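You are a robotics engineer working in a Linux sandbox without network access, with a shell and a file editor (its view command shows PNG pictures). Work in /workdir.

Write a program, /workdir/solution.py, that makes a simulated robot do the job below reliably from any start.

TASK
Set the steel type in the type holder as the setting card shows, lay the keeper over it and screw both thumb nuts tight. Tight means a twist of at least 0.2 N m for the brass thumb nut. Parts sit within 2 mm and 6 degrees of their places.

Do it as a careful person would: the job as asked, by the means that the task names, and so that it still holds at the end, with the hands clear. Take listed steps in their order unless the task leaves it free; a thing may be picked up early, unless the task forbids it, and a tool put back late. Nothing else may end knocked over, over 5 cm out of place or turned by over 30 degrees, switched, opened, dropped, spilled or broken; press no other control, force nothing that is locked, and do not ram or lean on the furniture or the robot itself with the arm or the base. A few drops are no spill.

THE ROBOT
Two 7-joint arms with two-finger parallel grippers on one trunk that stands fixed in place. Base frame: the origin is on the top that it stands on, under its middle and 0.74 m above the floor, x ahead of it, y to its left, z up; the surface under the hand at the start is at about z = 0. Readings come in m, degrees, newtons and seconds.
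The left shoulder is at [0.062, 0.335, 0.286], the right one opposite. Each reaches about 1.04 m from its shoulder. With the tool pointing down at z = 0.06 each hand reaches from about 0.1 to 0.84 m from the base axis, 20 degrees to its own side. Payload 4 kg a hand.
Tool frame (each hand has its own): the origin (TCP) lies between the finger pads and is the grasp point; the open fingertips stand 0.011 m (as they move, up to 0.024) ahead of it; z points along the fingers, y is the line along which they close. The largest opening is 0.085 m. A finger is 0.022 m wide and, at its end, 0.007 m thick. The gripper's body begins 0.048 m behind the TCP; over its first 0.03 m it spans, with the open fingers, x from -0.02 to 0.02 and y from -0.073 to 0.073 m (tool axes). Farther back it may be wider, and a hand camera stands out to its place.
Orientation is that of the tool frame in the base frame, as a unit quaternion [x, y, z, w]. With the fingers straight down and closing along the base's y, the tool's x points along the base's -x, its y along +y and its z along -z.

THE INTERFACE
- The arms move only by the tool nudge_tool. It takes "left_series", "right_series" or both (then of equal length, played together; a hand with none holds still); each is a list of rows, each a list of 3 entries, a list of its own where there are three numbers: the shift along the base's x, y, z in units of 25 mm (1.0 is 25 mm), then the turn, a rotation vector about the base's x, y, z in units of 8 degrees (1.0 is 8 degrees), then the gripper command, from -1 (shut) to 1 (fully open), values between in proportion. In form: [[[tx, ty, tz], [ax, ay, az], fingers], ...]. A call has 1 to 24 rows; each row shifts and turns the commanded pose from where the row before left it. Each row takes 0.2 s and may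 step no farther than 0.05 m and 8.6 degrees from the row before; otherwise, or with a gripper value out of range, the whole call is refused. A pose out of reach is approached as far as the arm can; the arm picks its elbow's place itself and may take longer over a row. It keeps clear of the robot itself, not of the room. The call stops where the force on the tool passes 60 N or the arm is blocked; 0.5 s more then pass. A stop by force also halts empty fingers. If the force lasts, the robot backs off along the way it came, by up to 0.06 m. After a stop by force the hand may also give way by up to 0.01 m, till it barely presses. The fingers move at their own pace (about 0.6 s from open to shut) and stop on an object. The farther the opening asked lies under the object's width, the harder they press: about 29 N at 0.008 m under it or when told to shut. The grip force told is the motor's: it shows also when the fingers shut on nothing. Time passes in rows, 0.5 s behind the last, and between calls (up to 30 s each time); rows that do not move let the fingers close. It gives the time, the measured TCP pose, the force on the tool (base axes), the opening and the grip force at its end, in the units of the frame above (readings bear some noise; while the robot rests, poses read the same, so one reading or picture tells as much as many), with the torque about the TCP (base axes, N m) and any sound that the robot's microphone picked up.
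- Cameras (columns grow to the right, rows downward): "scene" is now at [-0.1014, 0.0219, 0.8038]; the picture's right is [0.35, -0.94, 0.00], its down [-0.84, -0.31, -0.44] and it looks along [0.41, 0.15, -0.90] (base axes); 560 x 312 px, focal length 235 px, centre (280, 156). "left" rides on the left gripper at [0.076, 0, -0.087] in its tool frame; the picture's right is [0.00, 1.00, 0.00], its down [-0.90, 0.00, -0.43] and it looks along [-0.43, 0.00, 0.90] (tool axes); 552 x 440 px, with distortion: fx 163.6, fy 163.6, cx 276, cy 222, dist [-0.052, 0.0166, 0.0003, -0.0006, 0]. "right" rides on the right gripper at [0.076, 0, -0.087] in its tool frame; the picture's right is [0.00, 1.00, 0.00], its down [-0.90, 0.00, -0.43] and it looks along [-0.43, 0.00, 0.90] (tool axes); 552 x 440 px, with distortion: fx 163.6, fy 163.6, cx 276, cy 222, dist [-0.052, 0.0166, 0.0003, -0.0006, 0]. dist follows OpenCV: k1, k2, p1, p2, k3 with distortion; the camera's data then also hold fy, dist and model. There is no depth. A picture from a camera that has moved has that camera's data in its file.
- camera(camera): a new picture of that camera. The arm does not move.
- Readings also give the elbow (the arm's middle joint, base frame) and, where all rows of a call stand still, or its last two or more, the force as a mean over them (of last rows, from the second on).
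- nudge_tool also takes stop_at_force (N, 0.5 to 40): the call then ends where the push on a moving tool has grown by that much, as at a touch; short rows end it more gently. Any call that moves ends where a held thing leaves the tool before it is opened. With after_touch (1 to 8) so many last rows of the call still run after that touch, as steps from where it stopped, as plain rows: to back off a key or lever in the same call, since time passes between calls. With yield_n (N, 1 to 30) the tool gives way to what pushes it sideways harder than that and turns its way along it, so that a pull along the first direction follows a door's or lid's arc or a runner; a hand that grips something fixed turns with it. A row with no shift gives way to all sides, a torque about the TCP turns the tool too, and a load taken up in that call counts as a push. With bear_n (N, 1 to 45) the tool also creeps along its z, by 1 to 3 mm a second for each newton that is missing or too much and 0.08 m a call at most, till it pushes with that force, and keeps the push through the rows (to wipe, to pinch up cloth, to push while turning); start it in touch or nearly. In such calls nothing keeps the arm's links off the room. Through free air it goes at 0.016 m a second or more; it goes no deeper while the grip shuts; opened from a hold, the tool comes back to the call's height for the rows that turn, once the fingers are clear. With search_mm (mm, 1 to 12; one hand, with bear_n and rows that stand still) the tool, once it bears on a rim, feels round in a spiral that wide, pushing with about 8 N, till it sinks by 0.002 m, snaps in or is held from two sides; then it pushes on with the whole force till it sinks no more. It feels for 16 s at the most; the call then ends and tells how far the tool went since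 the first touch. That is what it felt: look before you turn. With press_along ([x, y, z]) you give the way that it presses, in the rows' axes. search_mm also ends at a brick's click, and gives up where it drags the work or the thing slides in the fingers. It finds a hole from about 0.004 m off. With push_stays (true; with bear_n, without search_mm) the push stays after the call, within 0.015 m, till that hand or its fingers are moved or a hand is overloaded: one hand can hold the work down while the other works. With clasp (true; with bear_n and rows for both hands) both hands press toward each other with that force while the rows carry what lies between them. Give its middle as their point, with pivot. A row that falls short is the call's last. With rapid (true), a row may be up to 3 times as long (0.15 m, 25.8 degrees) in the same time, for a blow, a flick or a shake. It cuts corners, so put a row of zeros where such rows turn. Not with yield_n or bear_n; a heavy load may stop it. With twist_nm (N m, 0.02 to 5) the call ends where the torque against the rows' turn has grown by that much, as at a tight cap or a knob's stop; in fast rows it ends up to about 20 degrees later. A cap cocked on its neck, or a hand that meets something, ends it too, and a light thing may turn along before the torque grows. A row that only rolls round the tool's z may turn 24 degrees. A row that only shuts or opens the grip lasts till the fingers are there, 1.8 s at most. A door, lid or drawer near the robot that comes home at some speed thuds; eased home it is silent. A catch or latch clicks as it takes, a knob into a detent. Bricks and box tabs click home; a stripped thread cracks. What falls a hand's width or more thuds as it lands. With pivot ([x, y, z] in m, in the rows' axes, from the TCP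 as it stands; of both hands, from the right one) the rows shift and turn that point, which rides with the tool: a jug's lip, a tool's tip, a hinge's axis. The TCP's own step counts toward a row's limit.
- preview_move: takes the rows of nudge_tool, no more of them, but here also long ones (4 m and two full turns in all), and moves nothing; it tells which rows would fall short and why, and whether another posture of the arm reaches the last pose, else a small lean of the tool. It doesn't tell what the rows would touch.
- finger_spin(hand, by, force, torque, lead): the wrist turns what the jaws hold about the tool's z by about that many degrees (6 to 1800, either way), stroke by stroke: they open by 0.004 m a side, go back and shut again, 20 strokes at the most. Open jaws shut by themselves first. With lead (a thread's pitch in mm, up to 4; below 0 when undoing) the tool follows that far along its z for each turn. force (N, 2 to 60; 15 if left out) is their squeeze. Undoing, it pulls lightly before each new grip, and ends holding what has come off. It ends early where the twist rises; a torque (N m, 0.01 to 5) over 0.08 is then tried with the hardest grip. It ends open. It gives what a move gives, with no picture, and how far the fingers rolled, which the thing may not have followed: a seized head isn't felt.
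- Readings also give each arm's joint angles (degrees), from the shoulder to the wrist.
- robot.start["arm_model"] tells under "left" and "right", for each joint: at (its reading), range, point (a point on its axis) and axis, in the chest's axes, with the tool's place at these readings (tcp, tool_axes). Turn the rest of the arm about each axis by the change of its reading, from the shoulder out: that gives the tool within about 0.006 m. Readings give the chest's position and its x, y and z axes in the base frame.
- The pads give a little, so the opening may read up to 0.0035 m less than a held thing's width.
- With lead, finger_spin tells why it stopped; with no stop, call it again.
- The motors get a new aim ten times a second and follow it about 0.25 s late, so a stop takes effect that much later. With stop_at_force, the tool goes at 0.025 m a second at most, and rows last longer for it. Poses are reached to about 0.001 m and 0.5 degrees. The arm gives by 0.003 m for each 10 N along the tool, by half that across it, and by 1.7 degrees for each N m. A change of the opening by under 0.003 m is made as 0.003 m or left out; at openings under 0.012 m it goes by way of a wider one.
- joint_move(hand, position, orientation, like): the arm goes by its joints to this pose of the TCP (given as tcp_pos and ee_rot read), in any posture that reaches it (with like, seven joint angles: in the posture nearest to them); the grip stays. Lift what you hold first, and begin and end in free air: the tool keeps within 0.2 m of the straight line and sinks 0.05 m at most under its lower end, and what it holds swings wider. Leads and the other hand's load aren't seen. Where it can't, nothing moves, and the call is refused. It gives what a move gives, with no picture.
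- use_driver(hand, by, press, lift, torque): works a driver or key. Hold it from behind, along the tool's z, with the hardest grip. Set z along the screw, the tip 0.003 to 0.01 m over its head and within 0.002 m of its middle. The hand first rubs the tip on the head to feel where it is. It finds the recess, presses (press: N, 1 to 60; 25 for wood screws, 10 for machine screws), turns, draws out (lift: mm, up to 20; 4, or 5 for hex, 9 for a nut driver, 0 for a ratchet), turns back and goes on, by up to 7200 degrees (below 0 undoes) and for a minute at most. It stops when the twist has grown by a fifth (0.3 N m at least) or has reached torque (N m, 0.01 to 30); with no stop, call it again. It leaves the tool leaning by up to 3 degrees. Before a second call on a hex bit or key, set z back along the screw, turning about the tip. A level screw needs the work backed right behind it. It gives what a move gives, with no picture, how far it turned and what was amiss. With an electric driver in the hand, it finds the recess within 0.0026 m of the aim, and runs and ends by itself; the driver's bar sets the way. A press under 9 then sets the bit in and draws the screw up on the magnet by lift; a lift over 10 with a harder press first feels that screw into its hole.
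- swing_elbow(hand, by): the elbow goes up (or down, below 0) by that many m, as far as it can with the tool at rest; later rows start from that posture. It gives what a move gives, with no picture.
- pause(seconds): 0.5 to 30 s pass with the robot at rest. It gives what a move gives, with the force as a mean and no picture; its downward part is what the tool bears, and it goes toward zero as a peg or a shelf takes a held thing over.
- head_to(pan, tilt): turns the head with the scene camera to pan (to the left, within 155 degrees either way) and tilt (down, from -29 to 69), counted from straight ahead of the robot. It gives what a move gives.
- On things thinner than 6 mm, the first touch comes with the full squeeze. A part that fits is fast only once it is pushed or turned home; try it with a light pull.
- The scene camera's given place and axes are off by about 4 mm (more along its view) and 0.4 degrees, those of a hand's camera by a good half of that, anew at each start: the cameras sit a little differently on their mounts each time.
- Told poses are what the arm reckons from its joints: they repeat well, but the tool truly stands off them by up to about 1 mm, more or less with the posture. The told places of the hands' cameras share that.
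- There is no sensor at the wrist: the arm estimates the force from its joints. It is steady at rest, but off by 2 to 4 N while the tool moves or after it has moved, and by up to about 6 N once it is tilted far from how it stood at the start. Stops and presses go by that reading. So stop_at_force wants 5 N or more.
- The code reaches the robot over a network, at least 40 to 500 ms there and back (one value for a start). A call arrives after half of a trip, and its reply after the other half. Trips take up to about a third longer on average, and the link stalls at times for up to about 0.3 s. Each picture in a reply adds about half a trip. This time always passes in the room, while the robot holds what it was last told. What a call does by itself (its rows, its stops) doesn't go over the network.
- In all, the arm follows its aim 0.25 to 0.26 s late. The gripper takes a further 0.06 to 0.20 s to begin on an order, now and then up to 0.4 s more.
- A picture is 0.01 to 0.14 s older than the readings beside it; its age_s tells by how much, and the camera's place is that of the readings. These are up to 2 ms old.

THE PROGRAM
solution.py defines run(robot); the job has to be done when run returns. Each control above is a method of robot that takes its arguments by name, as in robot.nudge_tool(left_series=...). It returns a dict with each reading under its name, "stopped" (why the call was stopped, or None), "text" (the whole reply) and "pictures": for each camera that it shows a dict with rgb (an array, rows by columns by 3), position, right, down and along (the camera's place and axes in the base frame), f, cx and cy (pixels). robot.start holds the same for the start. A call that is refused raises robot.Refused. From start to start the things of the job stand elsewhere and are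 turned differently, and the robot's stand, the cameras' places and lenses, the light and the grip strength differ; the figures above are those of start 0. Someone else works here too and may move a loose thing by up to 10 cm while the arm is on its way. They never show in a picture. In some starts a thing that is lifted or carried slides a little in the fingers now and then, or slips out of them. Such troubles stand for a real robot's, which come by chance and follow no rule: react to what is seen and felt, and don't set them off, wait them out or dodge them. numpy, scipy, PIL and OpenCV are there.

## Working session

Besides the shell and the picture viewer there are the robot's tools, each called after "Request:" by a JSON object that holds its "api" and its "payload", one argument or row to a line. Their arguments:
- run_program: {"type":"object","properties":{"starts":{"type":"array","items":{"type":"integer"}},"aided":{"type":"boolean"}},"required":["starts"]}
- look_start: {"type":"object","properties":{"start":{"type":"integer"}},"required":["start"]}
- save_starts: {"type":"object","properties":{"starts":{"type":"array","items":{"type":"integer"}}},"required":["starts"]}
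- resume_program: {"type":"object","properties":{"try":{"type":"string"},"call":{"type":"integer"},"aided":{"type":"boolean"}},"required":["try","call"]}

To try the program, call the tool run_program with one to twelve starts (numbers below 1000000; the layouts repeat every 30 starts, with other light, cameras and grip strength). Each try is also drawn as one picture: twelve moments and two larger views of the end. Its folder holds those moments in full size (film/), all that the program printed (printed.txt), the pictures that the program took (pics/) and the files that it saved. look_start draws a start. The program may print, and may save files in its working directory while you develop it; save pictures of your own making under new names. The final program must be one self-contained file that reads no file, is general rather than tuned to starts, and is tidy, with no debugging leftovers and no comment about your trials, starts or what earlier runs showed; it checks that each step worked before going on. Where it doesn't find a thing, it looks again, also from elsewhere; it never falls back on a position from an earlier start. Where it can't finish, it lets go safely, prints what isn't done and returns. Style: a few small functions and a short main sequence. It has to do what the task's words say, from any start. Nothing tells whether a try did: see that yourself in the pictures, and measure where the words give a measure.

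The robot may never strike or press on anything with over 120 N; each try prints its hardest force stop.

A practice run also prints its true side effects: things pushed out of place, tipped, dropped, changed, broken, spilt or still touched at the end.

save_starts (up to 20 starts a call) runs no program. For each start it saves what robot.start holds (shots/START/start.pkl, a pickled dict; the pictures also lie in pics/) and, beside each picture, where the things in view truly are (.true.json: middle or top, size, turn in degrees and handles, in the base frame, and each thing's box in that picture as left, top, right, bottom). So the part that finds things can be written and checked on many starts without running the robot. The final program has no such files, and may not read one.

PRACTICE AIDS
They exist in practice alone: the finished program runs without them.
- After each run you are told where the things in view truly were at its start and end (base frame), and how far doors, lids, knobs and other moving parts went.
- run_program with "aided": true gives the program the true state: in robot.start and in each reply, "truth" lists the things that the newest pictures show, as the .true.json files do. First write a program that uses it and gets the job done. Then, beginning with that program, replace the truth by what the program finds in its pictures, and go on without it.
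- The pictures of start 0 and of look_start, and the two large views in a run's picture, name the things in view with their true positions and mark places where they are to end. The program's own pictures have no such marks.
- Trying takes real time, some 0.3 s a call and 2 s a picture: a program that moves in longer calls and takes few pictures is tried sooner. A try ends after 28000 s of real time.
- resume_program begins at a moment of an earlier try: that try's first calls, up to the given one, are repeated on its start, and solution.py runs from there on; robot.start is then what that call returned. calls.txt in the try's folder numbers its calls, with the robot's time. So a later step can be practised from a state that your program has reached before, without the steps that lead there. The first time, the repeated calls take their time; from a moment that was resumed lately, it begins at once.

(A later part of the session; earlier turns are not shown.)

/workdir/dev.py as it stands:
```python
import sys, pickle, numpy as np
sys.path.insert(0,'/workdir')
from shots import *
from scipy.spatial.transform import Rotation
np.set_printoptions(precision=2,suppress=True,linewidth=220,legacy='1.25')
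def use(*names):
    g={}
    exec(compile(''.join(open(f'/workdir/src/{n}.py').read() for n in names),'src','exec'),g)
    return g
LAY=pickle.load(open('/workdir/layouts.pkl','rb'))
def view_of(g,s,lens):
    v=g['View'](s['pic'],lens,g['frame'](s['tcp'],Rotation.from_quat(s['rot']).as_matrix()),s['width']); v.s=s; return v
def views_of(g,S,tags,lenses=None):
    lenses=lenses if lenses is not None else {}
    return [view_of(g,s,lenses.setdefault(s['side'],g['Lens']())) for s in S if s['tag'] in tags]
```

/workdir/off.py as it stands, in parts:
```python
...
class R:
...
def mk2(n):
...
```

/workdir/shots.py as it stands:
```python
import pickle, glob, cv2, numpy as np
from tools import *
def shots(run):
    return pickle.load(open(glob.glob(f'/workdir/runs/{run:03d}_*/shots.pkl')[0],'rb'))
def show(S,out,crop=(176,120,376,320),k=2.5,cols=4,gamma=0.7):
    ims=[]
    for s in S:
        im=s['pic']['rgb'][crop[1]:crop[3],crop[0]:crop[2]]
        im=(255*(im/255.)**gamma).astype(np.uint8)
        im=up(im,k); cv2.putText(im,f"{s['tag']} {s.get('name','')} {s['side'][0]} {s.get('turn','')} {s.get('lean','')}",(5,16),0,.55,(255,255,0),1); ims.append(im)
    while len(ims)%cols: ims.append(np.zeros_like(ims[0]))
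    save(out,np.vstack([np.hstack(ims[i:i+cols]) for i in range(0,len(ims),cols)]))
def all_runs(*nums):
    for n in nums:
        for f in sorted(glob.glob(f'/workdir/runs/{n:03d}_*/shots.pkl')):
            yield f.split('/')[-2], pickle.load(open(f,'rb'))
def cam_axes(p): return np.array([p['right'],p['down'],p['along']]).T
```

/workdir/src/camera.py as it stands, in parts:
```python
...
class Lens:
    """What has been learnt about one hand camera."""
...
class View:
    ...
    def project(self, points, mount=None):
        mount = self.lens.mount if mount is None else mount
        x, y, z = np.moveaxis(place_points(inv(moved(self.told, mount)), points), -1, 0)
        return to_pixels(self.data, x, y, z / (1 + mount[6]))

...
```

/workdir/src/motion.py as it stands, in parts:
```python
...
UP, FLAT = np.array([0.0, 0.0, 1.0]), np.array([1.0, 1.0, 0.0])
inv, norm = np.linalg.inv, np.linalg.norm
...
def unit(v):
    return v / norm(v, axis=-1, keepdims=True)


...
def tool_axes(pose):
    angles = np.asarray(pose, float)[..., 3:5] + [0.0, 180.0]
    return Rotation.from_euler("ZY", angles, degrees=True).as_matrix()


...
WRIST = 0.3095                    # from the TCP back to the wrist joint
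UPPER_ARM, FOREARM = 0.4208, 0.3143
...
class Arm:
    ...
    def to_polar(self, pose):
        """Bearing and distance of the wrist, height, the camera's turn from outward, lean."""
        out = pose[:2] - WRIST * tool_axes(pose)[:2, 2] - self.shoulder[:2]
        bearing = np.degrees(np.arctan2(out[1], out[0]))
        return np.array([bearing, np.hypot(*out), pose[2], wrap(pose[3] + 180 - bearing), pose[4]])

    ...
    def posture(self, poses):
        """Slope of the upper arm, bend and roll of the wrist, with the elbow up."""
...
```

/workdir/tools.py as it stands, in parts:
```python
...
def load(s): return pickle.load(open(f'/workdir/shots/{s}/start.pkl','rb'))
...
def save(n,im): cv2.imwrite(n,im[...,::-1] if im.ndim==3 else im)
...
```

```bash
cd /workdir && cat > tmp/p1.py <<'EOF'
from off import *
import glob
b,_=mk2(0); n=0;tot=0
for d in sorted(glob.glob('runs/02[589]_*')+glob.glob('runs/030_*')):
    S=pickle.load(open(d+'/shots.pkl','rb')); last={}
    for i,s in enumerate(S):
        p=last.get(s['side']); tot+=1
        if s['q'][5]<0:
            n+=1
            if p is None or p[1]['q'][5]>=0:
                a=b.arms[s['side']=='right']
                print(d[5:],i,s['side'][0],p[1]['tag'][:14],'q',np.round(p[1]['q']).astype(int).tolist(),'polar',a.to_polar(p[1]['pose']),'->',s['tag'][:14],np.round(s['q']).astype(int).tolist(),a.to_polar(s['pose']),'model',a.posture(s['pose'][None]).ravel().round())
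        last[s['side']]=(i,s)
print(n,tot)
EOF
./py tmp/p1.py; ./py - <<'EOF'
from dev import *
m=load(0)['arm_model']['left']
for j in m['joints']: print(j)
print({k:v for k,v in m.items() if k!='joints'})
EOF
```

```text
029_start19 44 r views/look_rou q [60, 40, -32, 115, 47, 64, 11] polar [ 82.59   0.39   0.09  52.41 -30.  ] -> views/look_rou [16, 40, -50, 134, -66, -7, -61] [  52.22    0.29    0.09 -127.22  -30.  ] model [ 62.  24. -33.]
029_start19 51 r views/look_rou q [39, 29, -24, 124, 5, 42, -36] polar [ 57.6    0.34   0.09 -27.6  -15.  ] -> views/look_rou [-19, 64, -70, 141, -61, -16, -38] [  25.23    0.26    0.09 -100.23  -45.  ] model [54. 45. -2.]
029_start19 65 r views/look_rou q [35, 27, -34, 129, 29, 32, -31] polar [61.13  0.31  0.09 -1.13 -0.  ] -> views/look_rou [15, 37, -42, 132, -47, -13, -102] [  45.78    0.3     0.09 -150.78  -30.  ] model [ 61.  17. -31.]
029_start19 75 r views/look_rou q [24, 32, -40, 126, 18, 44, -46] polar [ 53.47   0.33   0.09 -23.47 -15.  ] -> views/look_rou [-21, 57, -61, 141, -36, -4, -60] [ 19.72   0.26   0.09 -94.72 -45.  ] model [54. 45. -2.]
029_start5 51 l views/look_rou q [49, 47, -8, 88, -20, 64, -44] polar [-54.29   0.53   0.09  54.29 -30.  ] -> views/look_rou [30, 50, -58, 122, -60, -37, -99] [-68.91   0.35   0.1  173.91 -37.5 ] model [56. 15.  9.]
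030_start0 30 r views/look_rou q [86, 40, 20, 118, -149, 25, -34] polar [  71.59    0.39    0.11 -176.59  -45.  ] -> views/locate [50, 65, -69, 74, -121, -79, 64] [ 79.     0.57   0.11 -79.     0.  ] model [ 44.  59. -79.]
030_start0 36 r views/look_rou q [71, 39, 5, 117, -159, 22, -16] polar [  67.28    0.4     0.11 -172.28  -45.  ] -> views/locate [49, 68, -76, 74, -115, -84, 61] [ 78.99   0.57   0.11 -78.99   0.  ] model [ 44.  59. -79.]
030_start0 45 r views/look_rou q [64, 37, 2, 115, -135, 12, -34] polar [  61.86    0.4     0.1  -166.86  -37.5 ] -> views/look_rou [42, 82, -80, 49, -131, -114, 130] [ 61.45   0.67   0.1  -16.45 -37.5 ] model [ 26. 102. -15.]
030_start0 55 r views/look_rou q [42, 55, -39, 98, -154, 0, 21] polar [  66.04    0.48    0.09 -141.04  -45.  ] -> views/look_rou [58, 80, -69, 28, -143, -84, 82] [ 68.95   0.71   0.09 -83.95 -30.  ] model [ 19.  84. -79.]
030_start0 141 r views/look_rou q [62, 60, -21, 54, 18, 84, -4] polar [ 69.71   0.65   0.09   5.29 -15.  ] -> views/look_rou [40, 55, -39, 97, -54, -19, -98] [  63.43    0.49    0.1  -168.43  -45.  ] model [ 43.  12. -34.]
030_start0 153 r views/look_rou q [57, 62, -35, 54, 29, 87, -10] polar [ 69.69   0.65   0.09   5.31 -15.  ] -> views/look_rou [40, 55, -34, 92, -38, -1, -103] [  59.24    0.51    0.09 -149.24  -45.  ] model [ 41.  21. -61.]
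030_start0 162 r views/look_rou q [74, 73, -36, 32, 48, 108, 28] polar [ 81.79   0.7    0.1   38.21 -30.  ] -> views/look_rou [45, 53, -37, 100, -50, -22, -107] [  67.91    0.48    0.1  -172.91  -45.  ] model [ 44.  13. -18.]
030_start0 165 r views/look_rou q [66, 58, -10, 54, 9, 84, 1] polar [ 69.73   0.65   0.09   5.27 -15.  ] -> views/look_rou [35, 59, -49, 97, -60, -26, -87] [  63.53    0.49    0.09 -168.53  -45.  ] model [ 42.  12. -33.]
030_start0 174 r views/look_rou q [76, 76, -37, 23, 67, 86, 88] polar [ 81.14   0.71   0.1   98.86 -30.  ] -> views/look_rou [58, 50, -26, 98, -50, -18, -118] [  73.47    0.49    0.1  -178.47  -45.  ] model [43. 10. -5.]
030_start0 180 r views/look_rou q [78, 75, -24, 24, 45, 104, 48] polar [ 82.08   0.71   0.09  52.92 -30.  ] -> views/look_rou [46, 54, -39, 100, -52, -24, -106] [  69.9     0.48    0.09 -174.9   -45.  ] model [ 44.  12. -13.]
030_start0 186 r views/look_rou q [78, 74, -21, 25, 50, 90, 75] polar [ 82.06   0.71   0.09  82.94 -30.  ] -> views/look_rou [45, 57, -45, 99, -56, -30, -100] [  71.77    0.48    0.09 -176.77  -45.  ] model [43. 11. -9.]
030_start1 134 l views/look_rou q [31, 63, -35, 70, 2, 88, -45] polar [-46.96   0.6    0.1   31.96 -45.  ] -> views/look_rou [13, 60, -66, 133, -43, -57, -111] [-56.12   0.3    0.1  176.12 -45.  ] model [54. 36.  1.]
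030_start1 141 l views/look_rou q [26, 64, -42, 74, 7, 87, -48] polar [-46.12   0.59   0.1   31.12 -45.  ] -> views/look_rou [18, 56, -61, 134, -42, -55, -118] [-58.88   0.29   0.1  178.88 -45.  ] model [54. 37.  0.]
030_start1 147 l views/look_rou q [32, 66, -41, 65, 13, 97, -39] polar [-49.77   0.62   0.1   19.77 -45.  ] -> views/look_rou [13, 57, -62, 132, -41, -52, -114] [-54.68   0.3    0.1  174.68 -45.  ] model [54. 35.  2.]
030_start1 155 l views/look_rou q [29, 62, -35, 73, 2, 87, -44] polar [-46.36   0.59   0.1   31.36 -45.  ] -> views/look_rou [14, 60, -67, 134, -44, -58, -112] [-57.83   0.29   0.1  177.83 -45.  ] model [54. 36.  1.]
030_start1 161 l views/look_rou q [33, 66, -41, 64, 12, 98, -39] polar [-49.89   0.62   0.1   19.89 -45.  ] -> views/look_rou [13, 56, -61, 132, -42, -50, -113] [-53.8    0.31   0.1  173.8  -45.  ] model [53. 35.  2.]
030_start1 175 l views/look_rou q [39, 68, -36, 58, 17, 105, -26] polar [-53.61   0.64   0.1    8.61 -45.  ] -> views/look_rou [5, 61, -66, 128, -40, -37, -93] [-47.1    0.33   0.1  152.1  -45.  ] model [53. 34. 11.]
030_start1 183 l views/look_rou q [29, 63, -37, 72, 3, 88, -45] polar [-46.42   0.59   0.1   31.42 -45.  ] -> views/look_rou [14, 60, -66, 134, -43, -58, -112] [-57.7   0.3   0.1 177.7 -45. ] model [54. 36.  1.]
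030_start10 35 r views/look_rou q [70, 39, 18, 131, -161, 36, -20] polar [  56.4     0.32    0.09 -176.4   -45.  ] -> views/look_rou [21, 67, -79, 89, -106, -79, 104] [ 56.63   0.51   0.1  -26.63   7.5 ] model [ 51.  43. -30.]
030_start10 58 r views/look_rou q [35, 42, -28, 117, -150, 7, 8] polar [  55.67    0.39    0.09 -145.67  -37.5 ] -> views/look_rou [41, 78, -70, 55, -132, -113, 145] [ 62.45   0.64   0.09  -2.45 -37.5 ] model [29. 99. -2.]
030_start10 66 r views/look_rou q [78, 35, 6, 124, -166, 17, -14] polar [  73.55    0.36    0.09 -178.55  -37.5 ] -> views/locate [41, 53, -63, 96, -129, -64, 61] [ 76.71   0.47   0.11 -76.71   0.  ] model [ 55.  47. -77.]
030_start10 69 r views/look_rou q [24, 45, -42, 122, -151, 3, 25] polar [  54.04    0.36    0.09 -129.04  -37.5 ] -> views/look_rou [31, 80, -79, 68, -134, -107, 126] [ 57.84   0.6    0.09 -12.84 -37.5 ] model [ 34.  91. -10.]
030_start10 99 l views/look_rou q [9, 52, -42, 102, 21, 75, -32] polar [-35.46   0.46   0.09   5.46 -37.5 ] -> views/look_rou [-27, 47, -56, 140, -39, -2, -66] [-11.82   0.26   0.09 101.82 -37.5 ] model [58. 37. 12.]
030_start10 112 r views/look_rou q [82, 37, 11, 120, -155, 16, -26] polar [  74.38    0.38    0.09 -179.38  -37.5 ] -> views/locate [42, 53, -63, 96, -128, -65, 61] [ 76.74   0.47   0.11 -76.74   0.  ] model [ 55.  47. -77.]
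030_start10 118 r views/look_rou q [74, 37, 6, 120, -155, 16, -22] polar [  70.26    0.38    0.09 -175.26  -37.5 ] -> views/locate [40, 55, -66, 96, -126, -67, 60] [ 76.7    0.47   0.11 -76.7    0.  ] model [ 55.  47. -77.]
030_start10 124 r views/look_rou q [78, 38, 6, 116, -159, 13, -20] polar [  73.41    0.4     0.09 -178.41  -37.5 ] -> views/locate [38, 60, -73, 96, -120, -72, 55] [ 76.72   0.47   0.11 -76.72   0.  ] model [ 55.  47. -77.]
030_start10 130 r views/look_rou q [33, 46, -39, 116, -156, 1, 26] polar [  59.59    0.39    0.09 -134.59  -37.5 ] -> views/locate [40, 56, -67, 96, -125, -67, 58] [ 76.71   0.47   0.11 -76.71   0.  ] model [ 55.  47. -77.]
030_start10 136 r views/look_rou q [32, 43, -39, 121, -149, 4, 17] polar [  59.4     0.37    0.1  -134.4   -37.5 ] -> views/locate [43, 51, -59, 97, -132, -62, 64] [ 76.74   0.47   0.11 -76.74   0.  ] model [ 55.  47. -77.]
030_start10 139 r views/look_rou q [32, 42, -30, 119, -149, 8, 9] polar [  53.21    0.38    0.09 -143.21  -37.5 ] -> views/look_rou [38, 79, -73, 61, -131, -112, 142] [ 62.08   0.63   0.09  -2.08 -37.5 ] model [31. 96. -2.]
030_start10 159 l views/look_rou q [25, 51, -40, 100, 19, 77, -29] polar [-49.56   0.47   0.09   4.56 -37.5 ] -> views/look_rou [-16, 49, -62, 139, -48, -13, -69] [-26.51   0.26   0.09 116.51 -37.5 ] model [60. 34. 14.]
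030_start2 98 r views/look_rou q [83, 69, 15, 45, 16, 100, 44] polar [ 78.34   0.68   0.09  41.66 -45.  ] -> views/look_rou [105, 50, 48, 119, 38, -29, 115] [ 72.36   0.39   0.09 167.64 -45.  ] model [49. 25. 11.]
030_start6 35 l views/look_rou q [46, 53, -36, 85, 20, 80, -27] polar [-66.16   0.54   0.09   6.16 -30.  ] -> views/look_rou [21, 46, -56, 131, -47, -23, -96] [-60.21   0.31   0.1  150.21 -37.5 ] model [59. 24. 21.]
030_start6 42 l views/look_rou q [40, 58, -33, 83, 2, 82, -39] polar [-57.39   0.55   0.09  27.39 -45.  ] -> views/look_rou [10, 65, -72, 138, -43, -33, -76] [-55.06   0.27   0.09 130.06 -45.  ] model [53. 43.  4.]
030_start6 58 l views/look_rou q [84, 30, 14, 143, -165, 31, -14] polar [-72.62   0.25   0.09 177.62 -37.5 ] -> views/locate [28, 60, -96, 141, -114, -78, -1] [-81.06   0.23   0.1   96.06   7.5 ] model [ 75.  25. 112.]
030_start6 64 l views/look_rou q [33, 43, -34, 141, -156, 31, 28] polar [-58.13   0.26   0.09 133.13 -45.  ] -> views/locate [26, 51, -89, 141, -116, -68, 6] [-81.05   0.23   0.1   96.05   7.5 ] model [ 75.  25. 112.]
030_start6 70 l views/look_rou q [64, 32, -15, 141, -175, 28, 11] polar [-75.2    0.26   0.09 165.2  -37.5 ] -> views/look_rou [55, 72, -71, 86, -129, -106, 150] [-87.44   0.53   0.09 -17.56 -37.5 ] model [ 41.  80. -12.]
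030_start6 77 l views/look_rou q [64, 31, -9, 142, -166, 29, 5] polar [-71.12   0.25   0.09 161.12 -37.5 ] -> views/locate [26, 53, -90, 141, -115, -69, 4] [-81.03   0.23   0.1   96.03   7.5 ] model [ 75.  25. 112.]
030_start6 83 l views/look_rou q [68, 31, -12, 140, -174, 28, 9] polar [-77.09   0.26   0.09 167.09 -37.5 ] -> views/look_rou [55, 73, -72, 84, -128, -108, 151] [-86.83   0.54   0.09 -18.17 -37.5 ] model [ 41.  81. -13.]
030_start6 90 l views/look_rou q [32, 43, -34, 140, -156, 30, 28] polar [-57.59   0.26   0.09 132.59 -45.  ] -> views/locate [27, 54, -92, 141, -115, -72, 3] [-81.04   0.23   0.1   96.04   7.5 ] model [ 75.  25. 112.]
030_start7 42 l calibrate/new q [72, 21, 17, 104, 0, 60, -131] polar [-59.43   0.41   0.2  134.43   7.5 ] -> views/locate [65, 16, -6, 140, -158, -25, 74] [-69.53   0.24   0.1   84.53   7.5 ] model [ 74.  24. 101.]
030_start7 44 r views/look_rou q [67, 40, 13, 125, -163, 31, -18] polar [  57.04    0.35    0.09 -177.04  -45.  ] -> views/look_rou [-48, 60, -59, 102, -146, -83, 138] [-14.05   0.46   0.09  -0.95 -37.5 ] model [47. 71. -1.]
030_start7 91 l views/look_rou q [31, 44, -40, 117, -156, 1, 26] polar [-58.54   0.38   0.1  133.54 -37.5 ] -> views/locate [25, 27, -57, 139, -128, -39, 40] [-69.39   0.24   0.1   84.39   7.5 ] model [ 74.  24. 101.]
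030_start7 97 l views/look_rou q [72, 35, 3, 122, -160, 16, -16] polar [-70.     0.36   0.1  175.   -37.5 ] -> views/look_rou [56, 74, -66, 66, -122, -113, 169] [-80.17   0.61   0.1  -24.83 -37.5 ] model [ 33.  91. -20.]
030_start8 82 r views/look_rou q [43, 68, -65, 80, 51, 99, -22] polar [ 72.81   0.56   0.09  17.19 -30.  ] -> views/look_rou [49, 34, -24, 129, -22, -20, -147] [  67.12    0.32    0.1  -172.12  -37.5 ] model [58. 19. -8.]
030_start8 86 r views/look_rou q [34, 40, -47, 113, 34, 51, -39] polar [66.08  0.4   0.09 -6.08 -7.5 ] -> views/look_rou [16, 44, -47, 127, -30, -11, -104] [  48.95    0.33    0.09 -138.95  -37.5 ] model [ 56.  26. -28.]
030_start8 96 r views/look_rou q [51, 64, -55, 83, 48, 99, -10] polar [ 78.29   0.55   0.09  26.71 -37.5 ] -> views/look_rou [37, 41, -44, 134, -39, -33, -127] [  69.33    0.29    0.09 -174.33  -37.5 ] model [58. 25. -3.]
030_start8 100 r views/look_rou q [50, 33, -22, 112, 15, 45, -21] polar [66.38  0.4   0.09 -6.38 -7.5 ] -> views/look_rou [20, 49, -57, 132, -52, -44, -114] [  59.17    0.3     0.09 -179.17  -37.5 ] model [58. 23. -1.]
030_start8 108 r views/look_rou q [47, 46, -43, 88, 32, 75, -8] polar [ 72.23   0.51   0.13  17.77 -15.  ] -> views/look_rou [117, 26, 40, 143, 59, -9, -83] [ 87.2    0.25   0.09 -27.2   22.5 ] model [  68.   11. -138.]
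030_start8 124 r views/look_rou q [45, 41, -37, 101, 32, 48, -22] polar [68.89  0.46  0.09  6.11 -0.  ] -> views/look_rou [40, 41, -30, 116, -43, -13, -118] [  62.07    0.39    0.1  -167.07  -37.5 ] model [ 54.  12. -29.]
030_start8 177 r views/look_rou q [22, 54, -57, 108, 64, 82, 10] polar [ 57.27   0.43   0.09  62.73 -30.  ] -> views/look_rou [-6, 43, -50, 130, -38, -18, -105] [  29.09    0.31    0.1  -149.09  -37.5 ] model [ 59.  24. -23.]
030_start8 244 r views/look_rou q [72, 66, -21, 42, 21, 97, 3] polar [ 78.62   0.68   0.1   11.38 -22.5 ] -> views/look_rou [39, 55, -47, 106, -51, -30, -103] [  68.59    0.44    0.1  -173.59  -45.  ] model [ 46.  16. -11.]
030_start8 248 r views/look_rou q [65, 53, -6, 66, 7, 76, 3] polar [ 67.8    0.61   0.09   7.2  -15.  ] -> views/look_rou [92, 50, 41, 107, 49, -26, 110] [ 65.76   0.45   0.09 174.24 -45.  ] model [46. 16. 10.]
030_start8 255 r views/look_rou q [83, 56, 33, 66, -23, 79, 23] polar [ 67.75   0.61   0.09   7.25 -15.  ] -> views/look_rou [76, 46, 17, 106, 20, -16, 149] [ 65.45   0.45   0.09 174.55 -45.  ] model [46. 16. 10.]
345 3570Traceback (most recent call last):
  File "<stdin>", line 3, in <module>
KeyError: 'joints'
```

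```bash
cd /workdir && cat > tmp/p2.py <<'EOF'
from off import *
import glob
b,_=mk2(0); R=[]
def signed(a,poses):
    axes=tool_axes(poses); span=poses[:,:3]-WRIST*axes[:,:,2]-a.shoulder; L=norm(span,axis=1,keepdims=True)
    along=(UPPER_ARM**2-FOREARM**2+L**2)/(2*L); rise=unit(UP-unit(span)*unit(span)[:,2:])
    el=unit(span)*along+rise*np.sqrt(np.maximum(UPPER_ARM**2-along**2,0)); f=unit(span-el); d=np.cross(unit(np.cross(UP,span)),f)
    return np.degrees(np.arcsin(np.sum(axes[:,:,2]*d,1)))
for d in sorted(glob.glob('runs/02[589]_*')+glob.glob('runs/030_*')):
    S=pickle.load(open(d+'/shots.pkl','rb')); last={}
    for i,s in enumerate(S):
        a=b.arms[s['side']=='right']; p=last.get(s['side']); last[s['side']]=s
        if p is not None and p['q'][5]>0 and abs(p['q'][4])<100:
            R.append((s['tag'].split('/')[0] if 'look_round' not in s['tag'] else 'round',signed(a,s['pose'][None])[0],s['q'][5]<0 or abs(s['q'][4])>100,abs(s['q'][2])))
for t in sorted({r[0] for r in R}):
    x=np.array([r[1:] for r in R if r[0]==t],float); print(t,len(x),'signed',np.percentile(x[:,0],[0,1,5,20]),'flips',int(x[:,1].sum()),'max signed of flips',x[x[:,1]>0,0].max() if x[:,1].any() else None,'q3',np.percentile(x[:,2],[50,90,100]))
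x=np.array([r[1:] for r in R],float)
for lo in range(-40,30,5): m=(x[:,0]>=lo)&(x[:,0]<lo+5); print(lo,m.sum(),int(x[m,1].sum()),end=' | ')
EOF
./py tmp/p2.py; ./py - <<'EOF'
from dev import *
m=load(0)['arm_model']['left']
print(m['range'] if 'range' in m else str(m)[:600])
EOF
```

```text
calibrate 346 signed [16.23 18.06 21.68 27.51] flips 0 max signed of flips None q3 [19.7  48.65 90.4 ]
grasp 194 signed [16.12 20.24 22.1  25.98] flips 0 max signed of flips None q3 [21.9  42.31 79.4 ]
pick_up 178 signed [ 9.93 15.42 22.42 28.02] flips 0 max signed of flips None q3 [22.2  37.42 93.7 ]
round 921 signed [-36.95 -34.15 -12.1   25.44] flips 75 max signed of flips 16.18917524311315 q3 [32.3 61.  91.4]
set_line 228 signed [ 9.21 12.74 22.34 27.73] flips 0 max signed of flips None q3 [23.35 40.8  59.2 ]
survey 92 signed [66.68 66.68 66.68 66.68] flips 0 max signed of flips None q3 [53.5  68.29 89.  ]
take_aim 650 signed [ 6.92  8.63 19.63 34.  ] flips 0 max signed of flips None q3 [24.1  48.12 97.1 ]
views 491 signed [ 6.22 16.38 22.95 24.3 ] flips 1 max signed of flips 23.188345916641133 q3 [ 20.   57.  101.6]
-40 8 8 | -35 5 5 | -30 4 4 | -25 11 11 | -20 7 7 | -15 24 24 | -10 8 7 | -5 15 6 | 0 5 2 | 5 25 0 | 10 48 0 | 15 55 1 | 20 241 1 | 25 245 0 | [[-175.0, 175.0], [-126.0, 126.0], [-175.0, 175.0], [2.0, 145.0], [-175.0, 175.0], [-117.0, 117.0], [-175.0, 175.0]]
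```

```bash
cd /workdir && for n in 0 1 8; do echo "== $n"; grep -E "INDUCED DROP nut|LOOKED FOR nut|closely|refined|finds|put down|TROUBLE" runs/030_start$n/log.txt | awk '/INDUCED DROP nut/{f=1} f' | cut -c1-190 | head -14; done; ./py - <<'EOF'
from dev import *
for n in (0,1,8):
    S=pickle.load(open(f'runs/030_start{n}/shots.pkl','rb'))
    print(n,[(i,t['centre'],t['tilt']) for i,s in list(enumerate(S))[-14:] for t in s['truth'] if 'nut' in t['name']][-4:])
EOF
```

```text
== 0
[1473s 1301] INDUCED DROP nut [259.0, 307.5, 106.3]
[1473s 1301] TROUBLE a part slipped out of the fingers call 1016
[1544s 1348]   finds [(1.29, [288.8, 292.5, 10.0]), (1.23, [285.8, 293.4, 8.8]), (0.15, [257.8, 285.9, 33.4])]
[1544s 1351]   refined [288.5, 292.1, 10.2] up [-0. -0. -1.] border [0.65] filled [0.59] views 5
[1544s 1351]   closely at [258.9, 307.4, 30.0] True shot 139
[1544s 1351] LOOKED FOR nut [288.5, 292.1, 18.2] tilt 180.0 n/a
[1544s 1358] TROUBLE no hand can take the nut to its place call 1057
[1628s 1409]   finds [(1.46, [290.2, 292.3, 10.4]), (1.29, [288.1, 291.2, 6.0]), (-0.04, [255.8, 279.9, 42.1])]
[1628s 1413]   refined [288.1, 291.7, 9.8] up [ 0. -0. -1.] border [0.73] filled [0.68] views 5
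[1628s 1413]   closely at [288.5, 292.1, 10.2] True shot 145
[1628s 1413] LOOKED FOR nut [288.1, 291.7, 17.8] tilt 180.0 n/a
[1628s 1421] TROUBLE no hand can take the nut to its place call 1096
[1713s 1469]   finds [(1.47, [288.9, 290.8, 9.9]), (1.46, [289.8, 291.3, 10.3]), (0.03, [255.6, 287.5, 45.1])]
[1713s 1473]   refined [288.5, 291.6, 9.7] up [-0. -0. -1.] border [0.7] filled [0.7] views 5
== 1
[1179s 976] INDUCED DROP nut [336.6, -220.7, 98.0]
[1179s 976] TROUBLE a part slipped out of the fingers call 712
[1246s 1023]   finds [(-0.23, [359.0, -245.0, 7.4]), (-0.26, [339.7, -236.6, 6.4]), (-0.6, [356.6, -196.7, -2.2])]
[1246s 1028]   refined [357.6, -245.9, 6.0] up [0. 1. 0.] border [-0.05] filled [-0.34] views 5
[1246s 1028]   closely at [336.6, -220.8, 30.0] False shot 105
[1289s 1063]   finds [(0.9, [289.2, -91.2, 9.9]), (0.84, [291.7, -93.7, 9.1]), (0.83, [291.3, -94.0, 11.7])]
[1335s 1095]   finds [(1.4, [287.6, -89.9, 11.5]), (1.34, [287.5, -90.6, 8.5]), (0.09, [259.0, -76.2, 40.3])]
[1335s 1100]   refined [286.7, -89.9, 11.7] up [-0. -0. -1.] border [0.7] filled [0.69] views 5
[1335s 1100]   closely at [289.2, -91.2, 9.9] True shot 115
[1335s 1100] LOOKED FOR nut [286.7, -89.9, 19.7] tilt 180.0 n/a
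[1335s 1111] TROUBLE no hand can take the nut to its place call 794
[1403s 1157]   finds [(1.47, [289.2, -91.0, 11.7]), (1.45, [288.3, -91.1, 12.2]), (0.04, [257.5, -77.8, 41.0])]
[1403s 1162]   refined [286.3, -90.4, 11.3] up [-0. -0. -1.] border [0.68] filled [0.67] views 5
[1403s 1162]   closely at [286.7, -89.9, 11.7] True shot 122
== 8
[1684s 1474] INDUCED DROP nut [394.8, -31.8, 80.9]
[1684s 1474] TROUBLE a part slipped out of the fingers call 1179
[1714s 1500]   finds [(1.86, [394.0, -30.6, 14.1]), (1.85, [394.8, -30.8, 13.1]), (-0.96, [446.5, 0.9, 98.2])]
[1714s 1505]   refined [394.2, -31.7, 8.6] up [-0. -0.  1.] border [0.87] filled [0.93] views 5
[1714s 1505]      align look_closely 0.96 [-0.1, -0.1, -0.6] [-0.  0. -0.]
[1714s 1505]   closely at [394.7, -31.8, 30.0] True shot 178
[1714s 1505] LOOKED FOR nut [394.2, -31.8, 0.0] tilt 0.0 brass thumb nut err [-0.8, 0.2, 0.0] yaw 158.5 tilt 0
[1982s 1756] TROUBLE the nut is no longer where it was call 1268
[2026s 1790]   finds [(-0.9, [407.8, 465.1, 88.3]), (-0.97, [421.7, 357.1, 121.6]), (-0.98, [367.3, 350.0, 49.4])]
[2026s 1793]   refined [408.1, 469.8, 89.4] up [ 0. -0.  1.] border [0.08] filled [-1.] views 5
[2026s 1793]   closely at [389.9, 400.2, 8.0] False shot 190
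[2065s 1827]   finds [(1.72, [350.7, 332.2, 9.7]), (0.08, [261.2, 277.0, 65.0]), (0.08, [259.9, 274.8, 64.4])]
[2107s 1856]   finds [(1.86, [348.3, 331.4, 9.4]), (1.86, [348.3, 331.5, 9.4]), (-0.95, [367.2, 409.5, 101.2])]
[2107s 1860]   refined [349.1, 331.4, 8.8] up [0. 0. 1.] border [0.85] filled [0.95] views 5
0 []
1 []
8 []
```

```bash
cd /workdir && ./py - <<'EOF'
from off import *
def vw(s):
    L=Lens(); L.mat=s['mat']; L.mount=s['mount']; return view_of(g,s,L)
rows=[]
for n,last,p in ((0,139,[.288,.292,.01]),(1,115,[.287,-.09,.011])):
    S=pickle.load(open(f'runs/030_start{n}/shots.pkl','rb')); a=[]
    for s in S[last-5:last-1]:
        c=vw(s).project(np.array(p)).astype(int); im=cv2.getRectSubPix(s['pic']['rgb'],(110,110),tuple(map(float,c)))
        a.append(cv2.resize((255*(im/255.)**.7).astype(np.uint8),(300,300),interpolation=cv2.INTER_CUBIC))
    rows.append(np.hstack(a)); print([(t['name'],t['centre'],t['tilt']) for t in S[last-5]['truth'] if not t['name'].endswith(' type')])
save('tmp/a.png',np.vstack(rows))
EOF
grep -E "INDUCED|LOOKED FOR nut|put down|TROUBLE|== call" runs/030_start8/log.txt | tail -32 | head -12 | cut -c1-200
```

```text
[]
[]
[2485s 2167] == call 1573 nut None
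[2485s 2167] TROUBLE no hand can take the nut to its place call 1573
[2571s 2233] LOOKED FOR nut [295.4, 251.8, 17.4] tilt 180.0 n/a
[2571s 2233] == call 1622 nut None
[2571s 2240] == call 1622 nut None
[2571s 2240] == call 1622 nut None
[2571s 2242] == call 1622 nut None
[2571s 2242] TROUBLE no hand can take the nut to its place call 1622
[2638s 2295] LOOKED FOR nut [296.4, 253.1, 17.2] tilt 180.0 n/a
[2638s 2295] == call 1658 nut None
[2638s 2302] == call 1658 nut None
[2638s 2302] == call 1658 nut None
```

View /workdir/tmp/a.png

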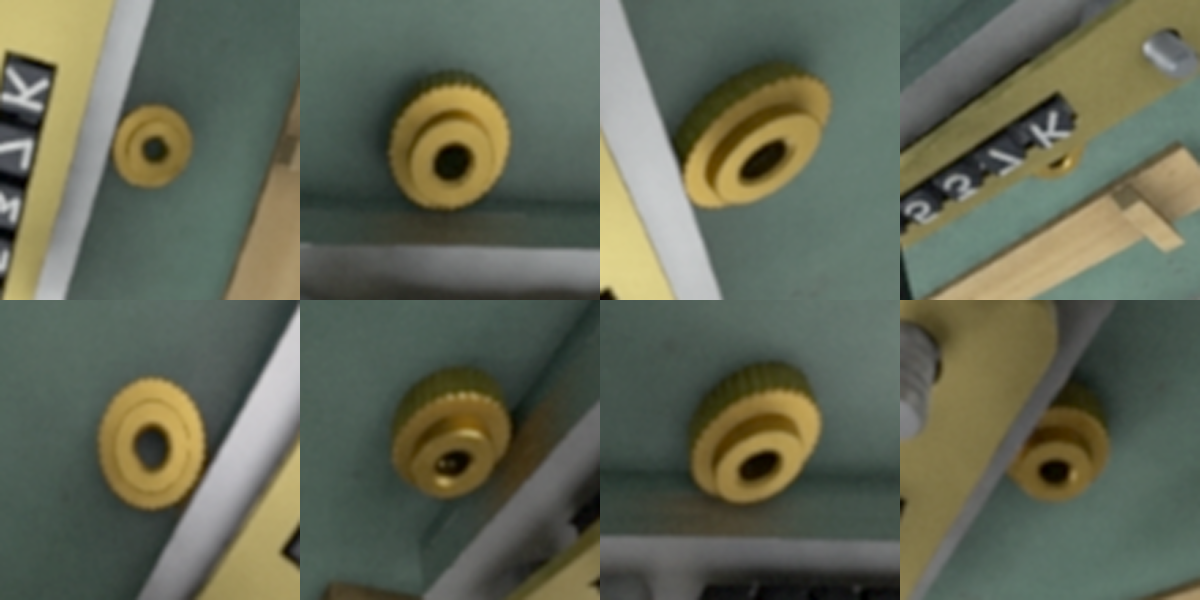

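```bash
cd /workdir; ls; wc -l src/*.py; cat build.sh
```

```text
build.sh
build_truth.sh
dev.py
ed.py
kin.py
layouts.pkl
lib0.py
off.py
pics
py
runs
shots
shots.py
solution.py
src
src_v1
src_v2
src_v3
start0
t1.py
t2.py
t3.py
t4.py
t5.py
tmp
tools.py
   197 src/bench.py
   166 src/camera.py
    64 src/collect.py
   110 src/devlog.py
    46 src/drops.py
    85 src/glyphs.py
   262 src/handling.py
   182 src/job.py
    11 src/look1.py
   377 src/motion.py
   184 src/rescue.py
   121 src/things.py
   110 src/truth1.py
   193 src/truth2.py
  2108 total
#!/bin/bash
cd /workdir/src; cat motion.py camera.py things.py glyphs.py bench.py handling.py $(ls rescue.py 2>/dev/null) job.py "$@" > ../solution.py; cd ..; python3 -c "exec(compile(open('solution.py').read(),'solution.py','exec'))" && wc -l solution.py
```

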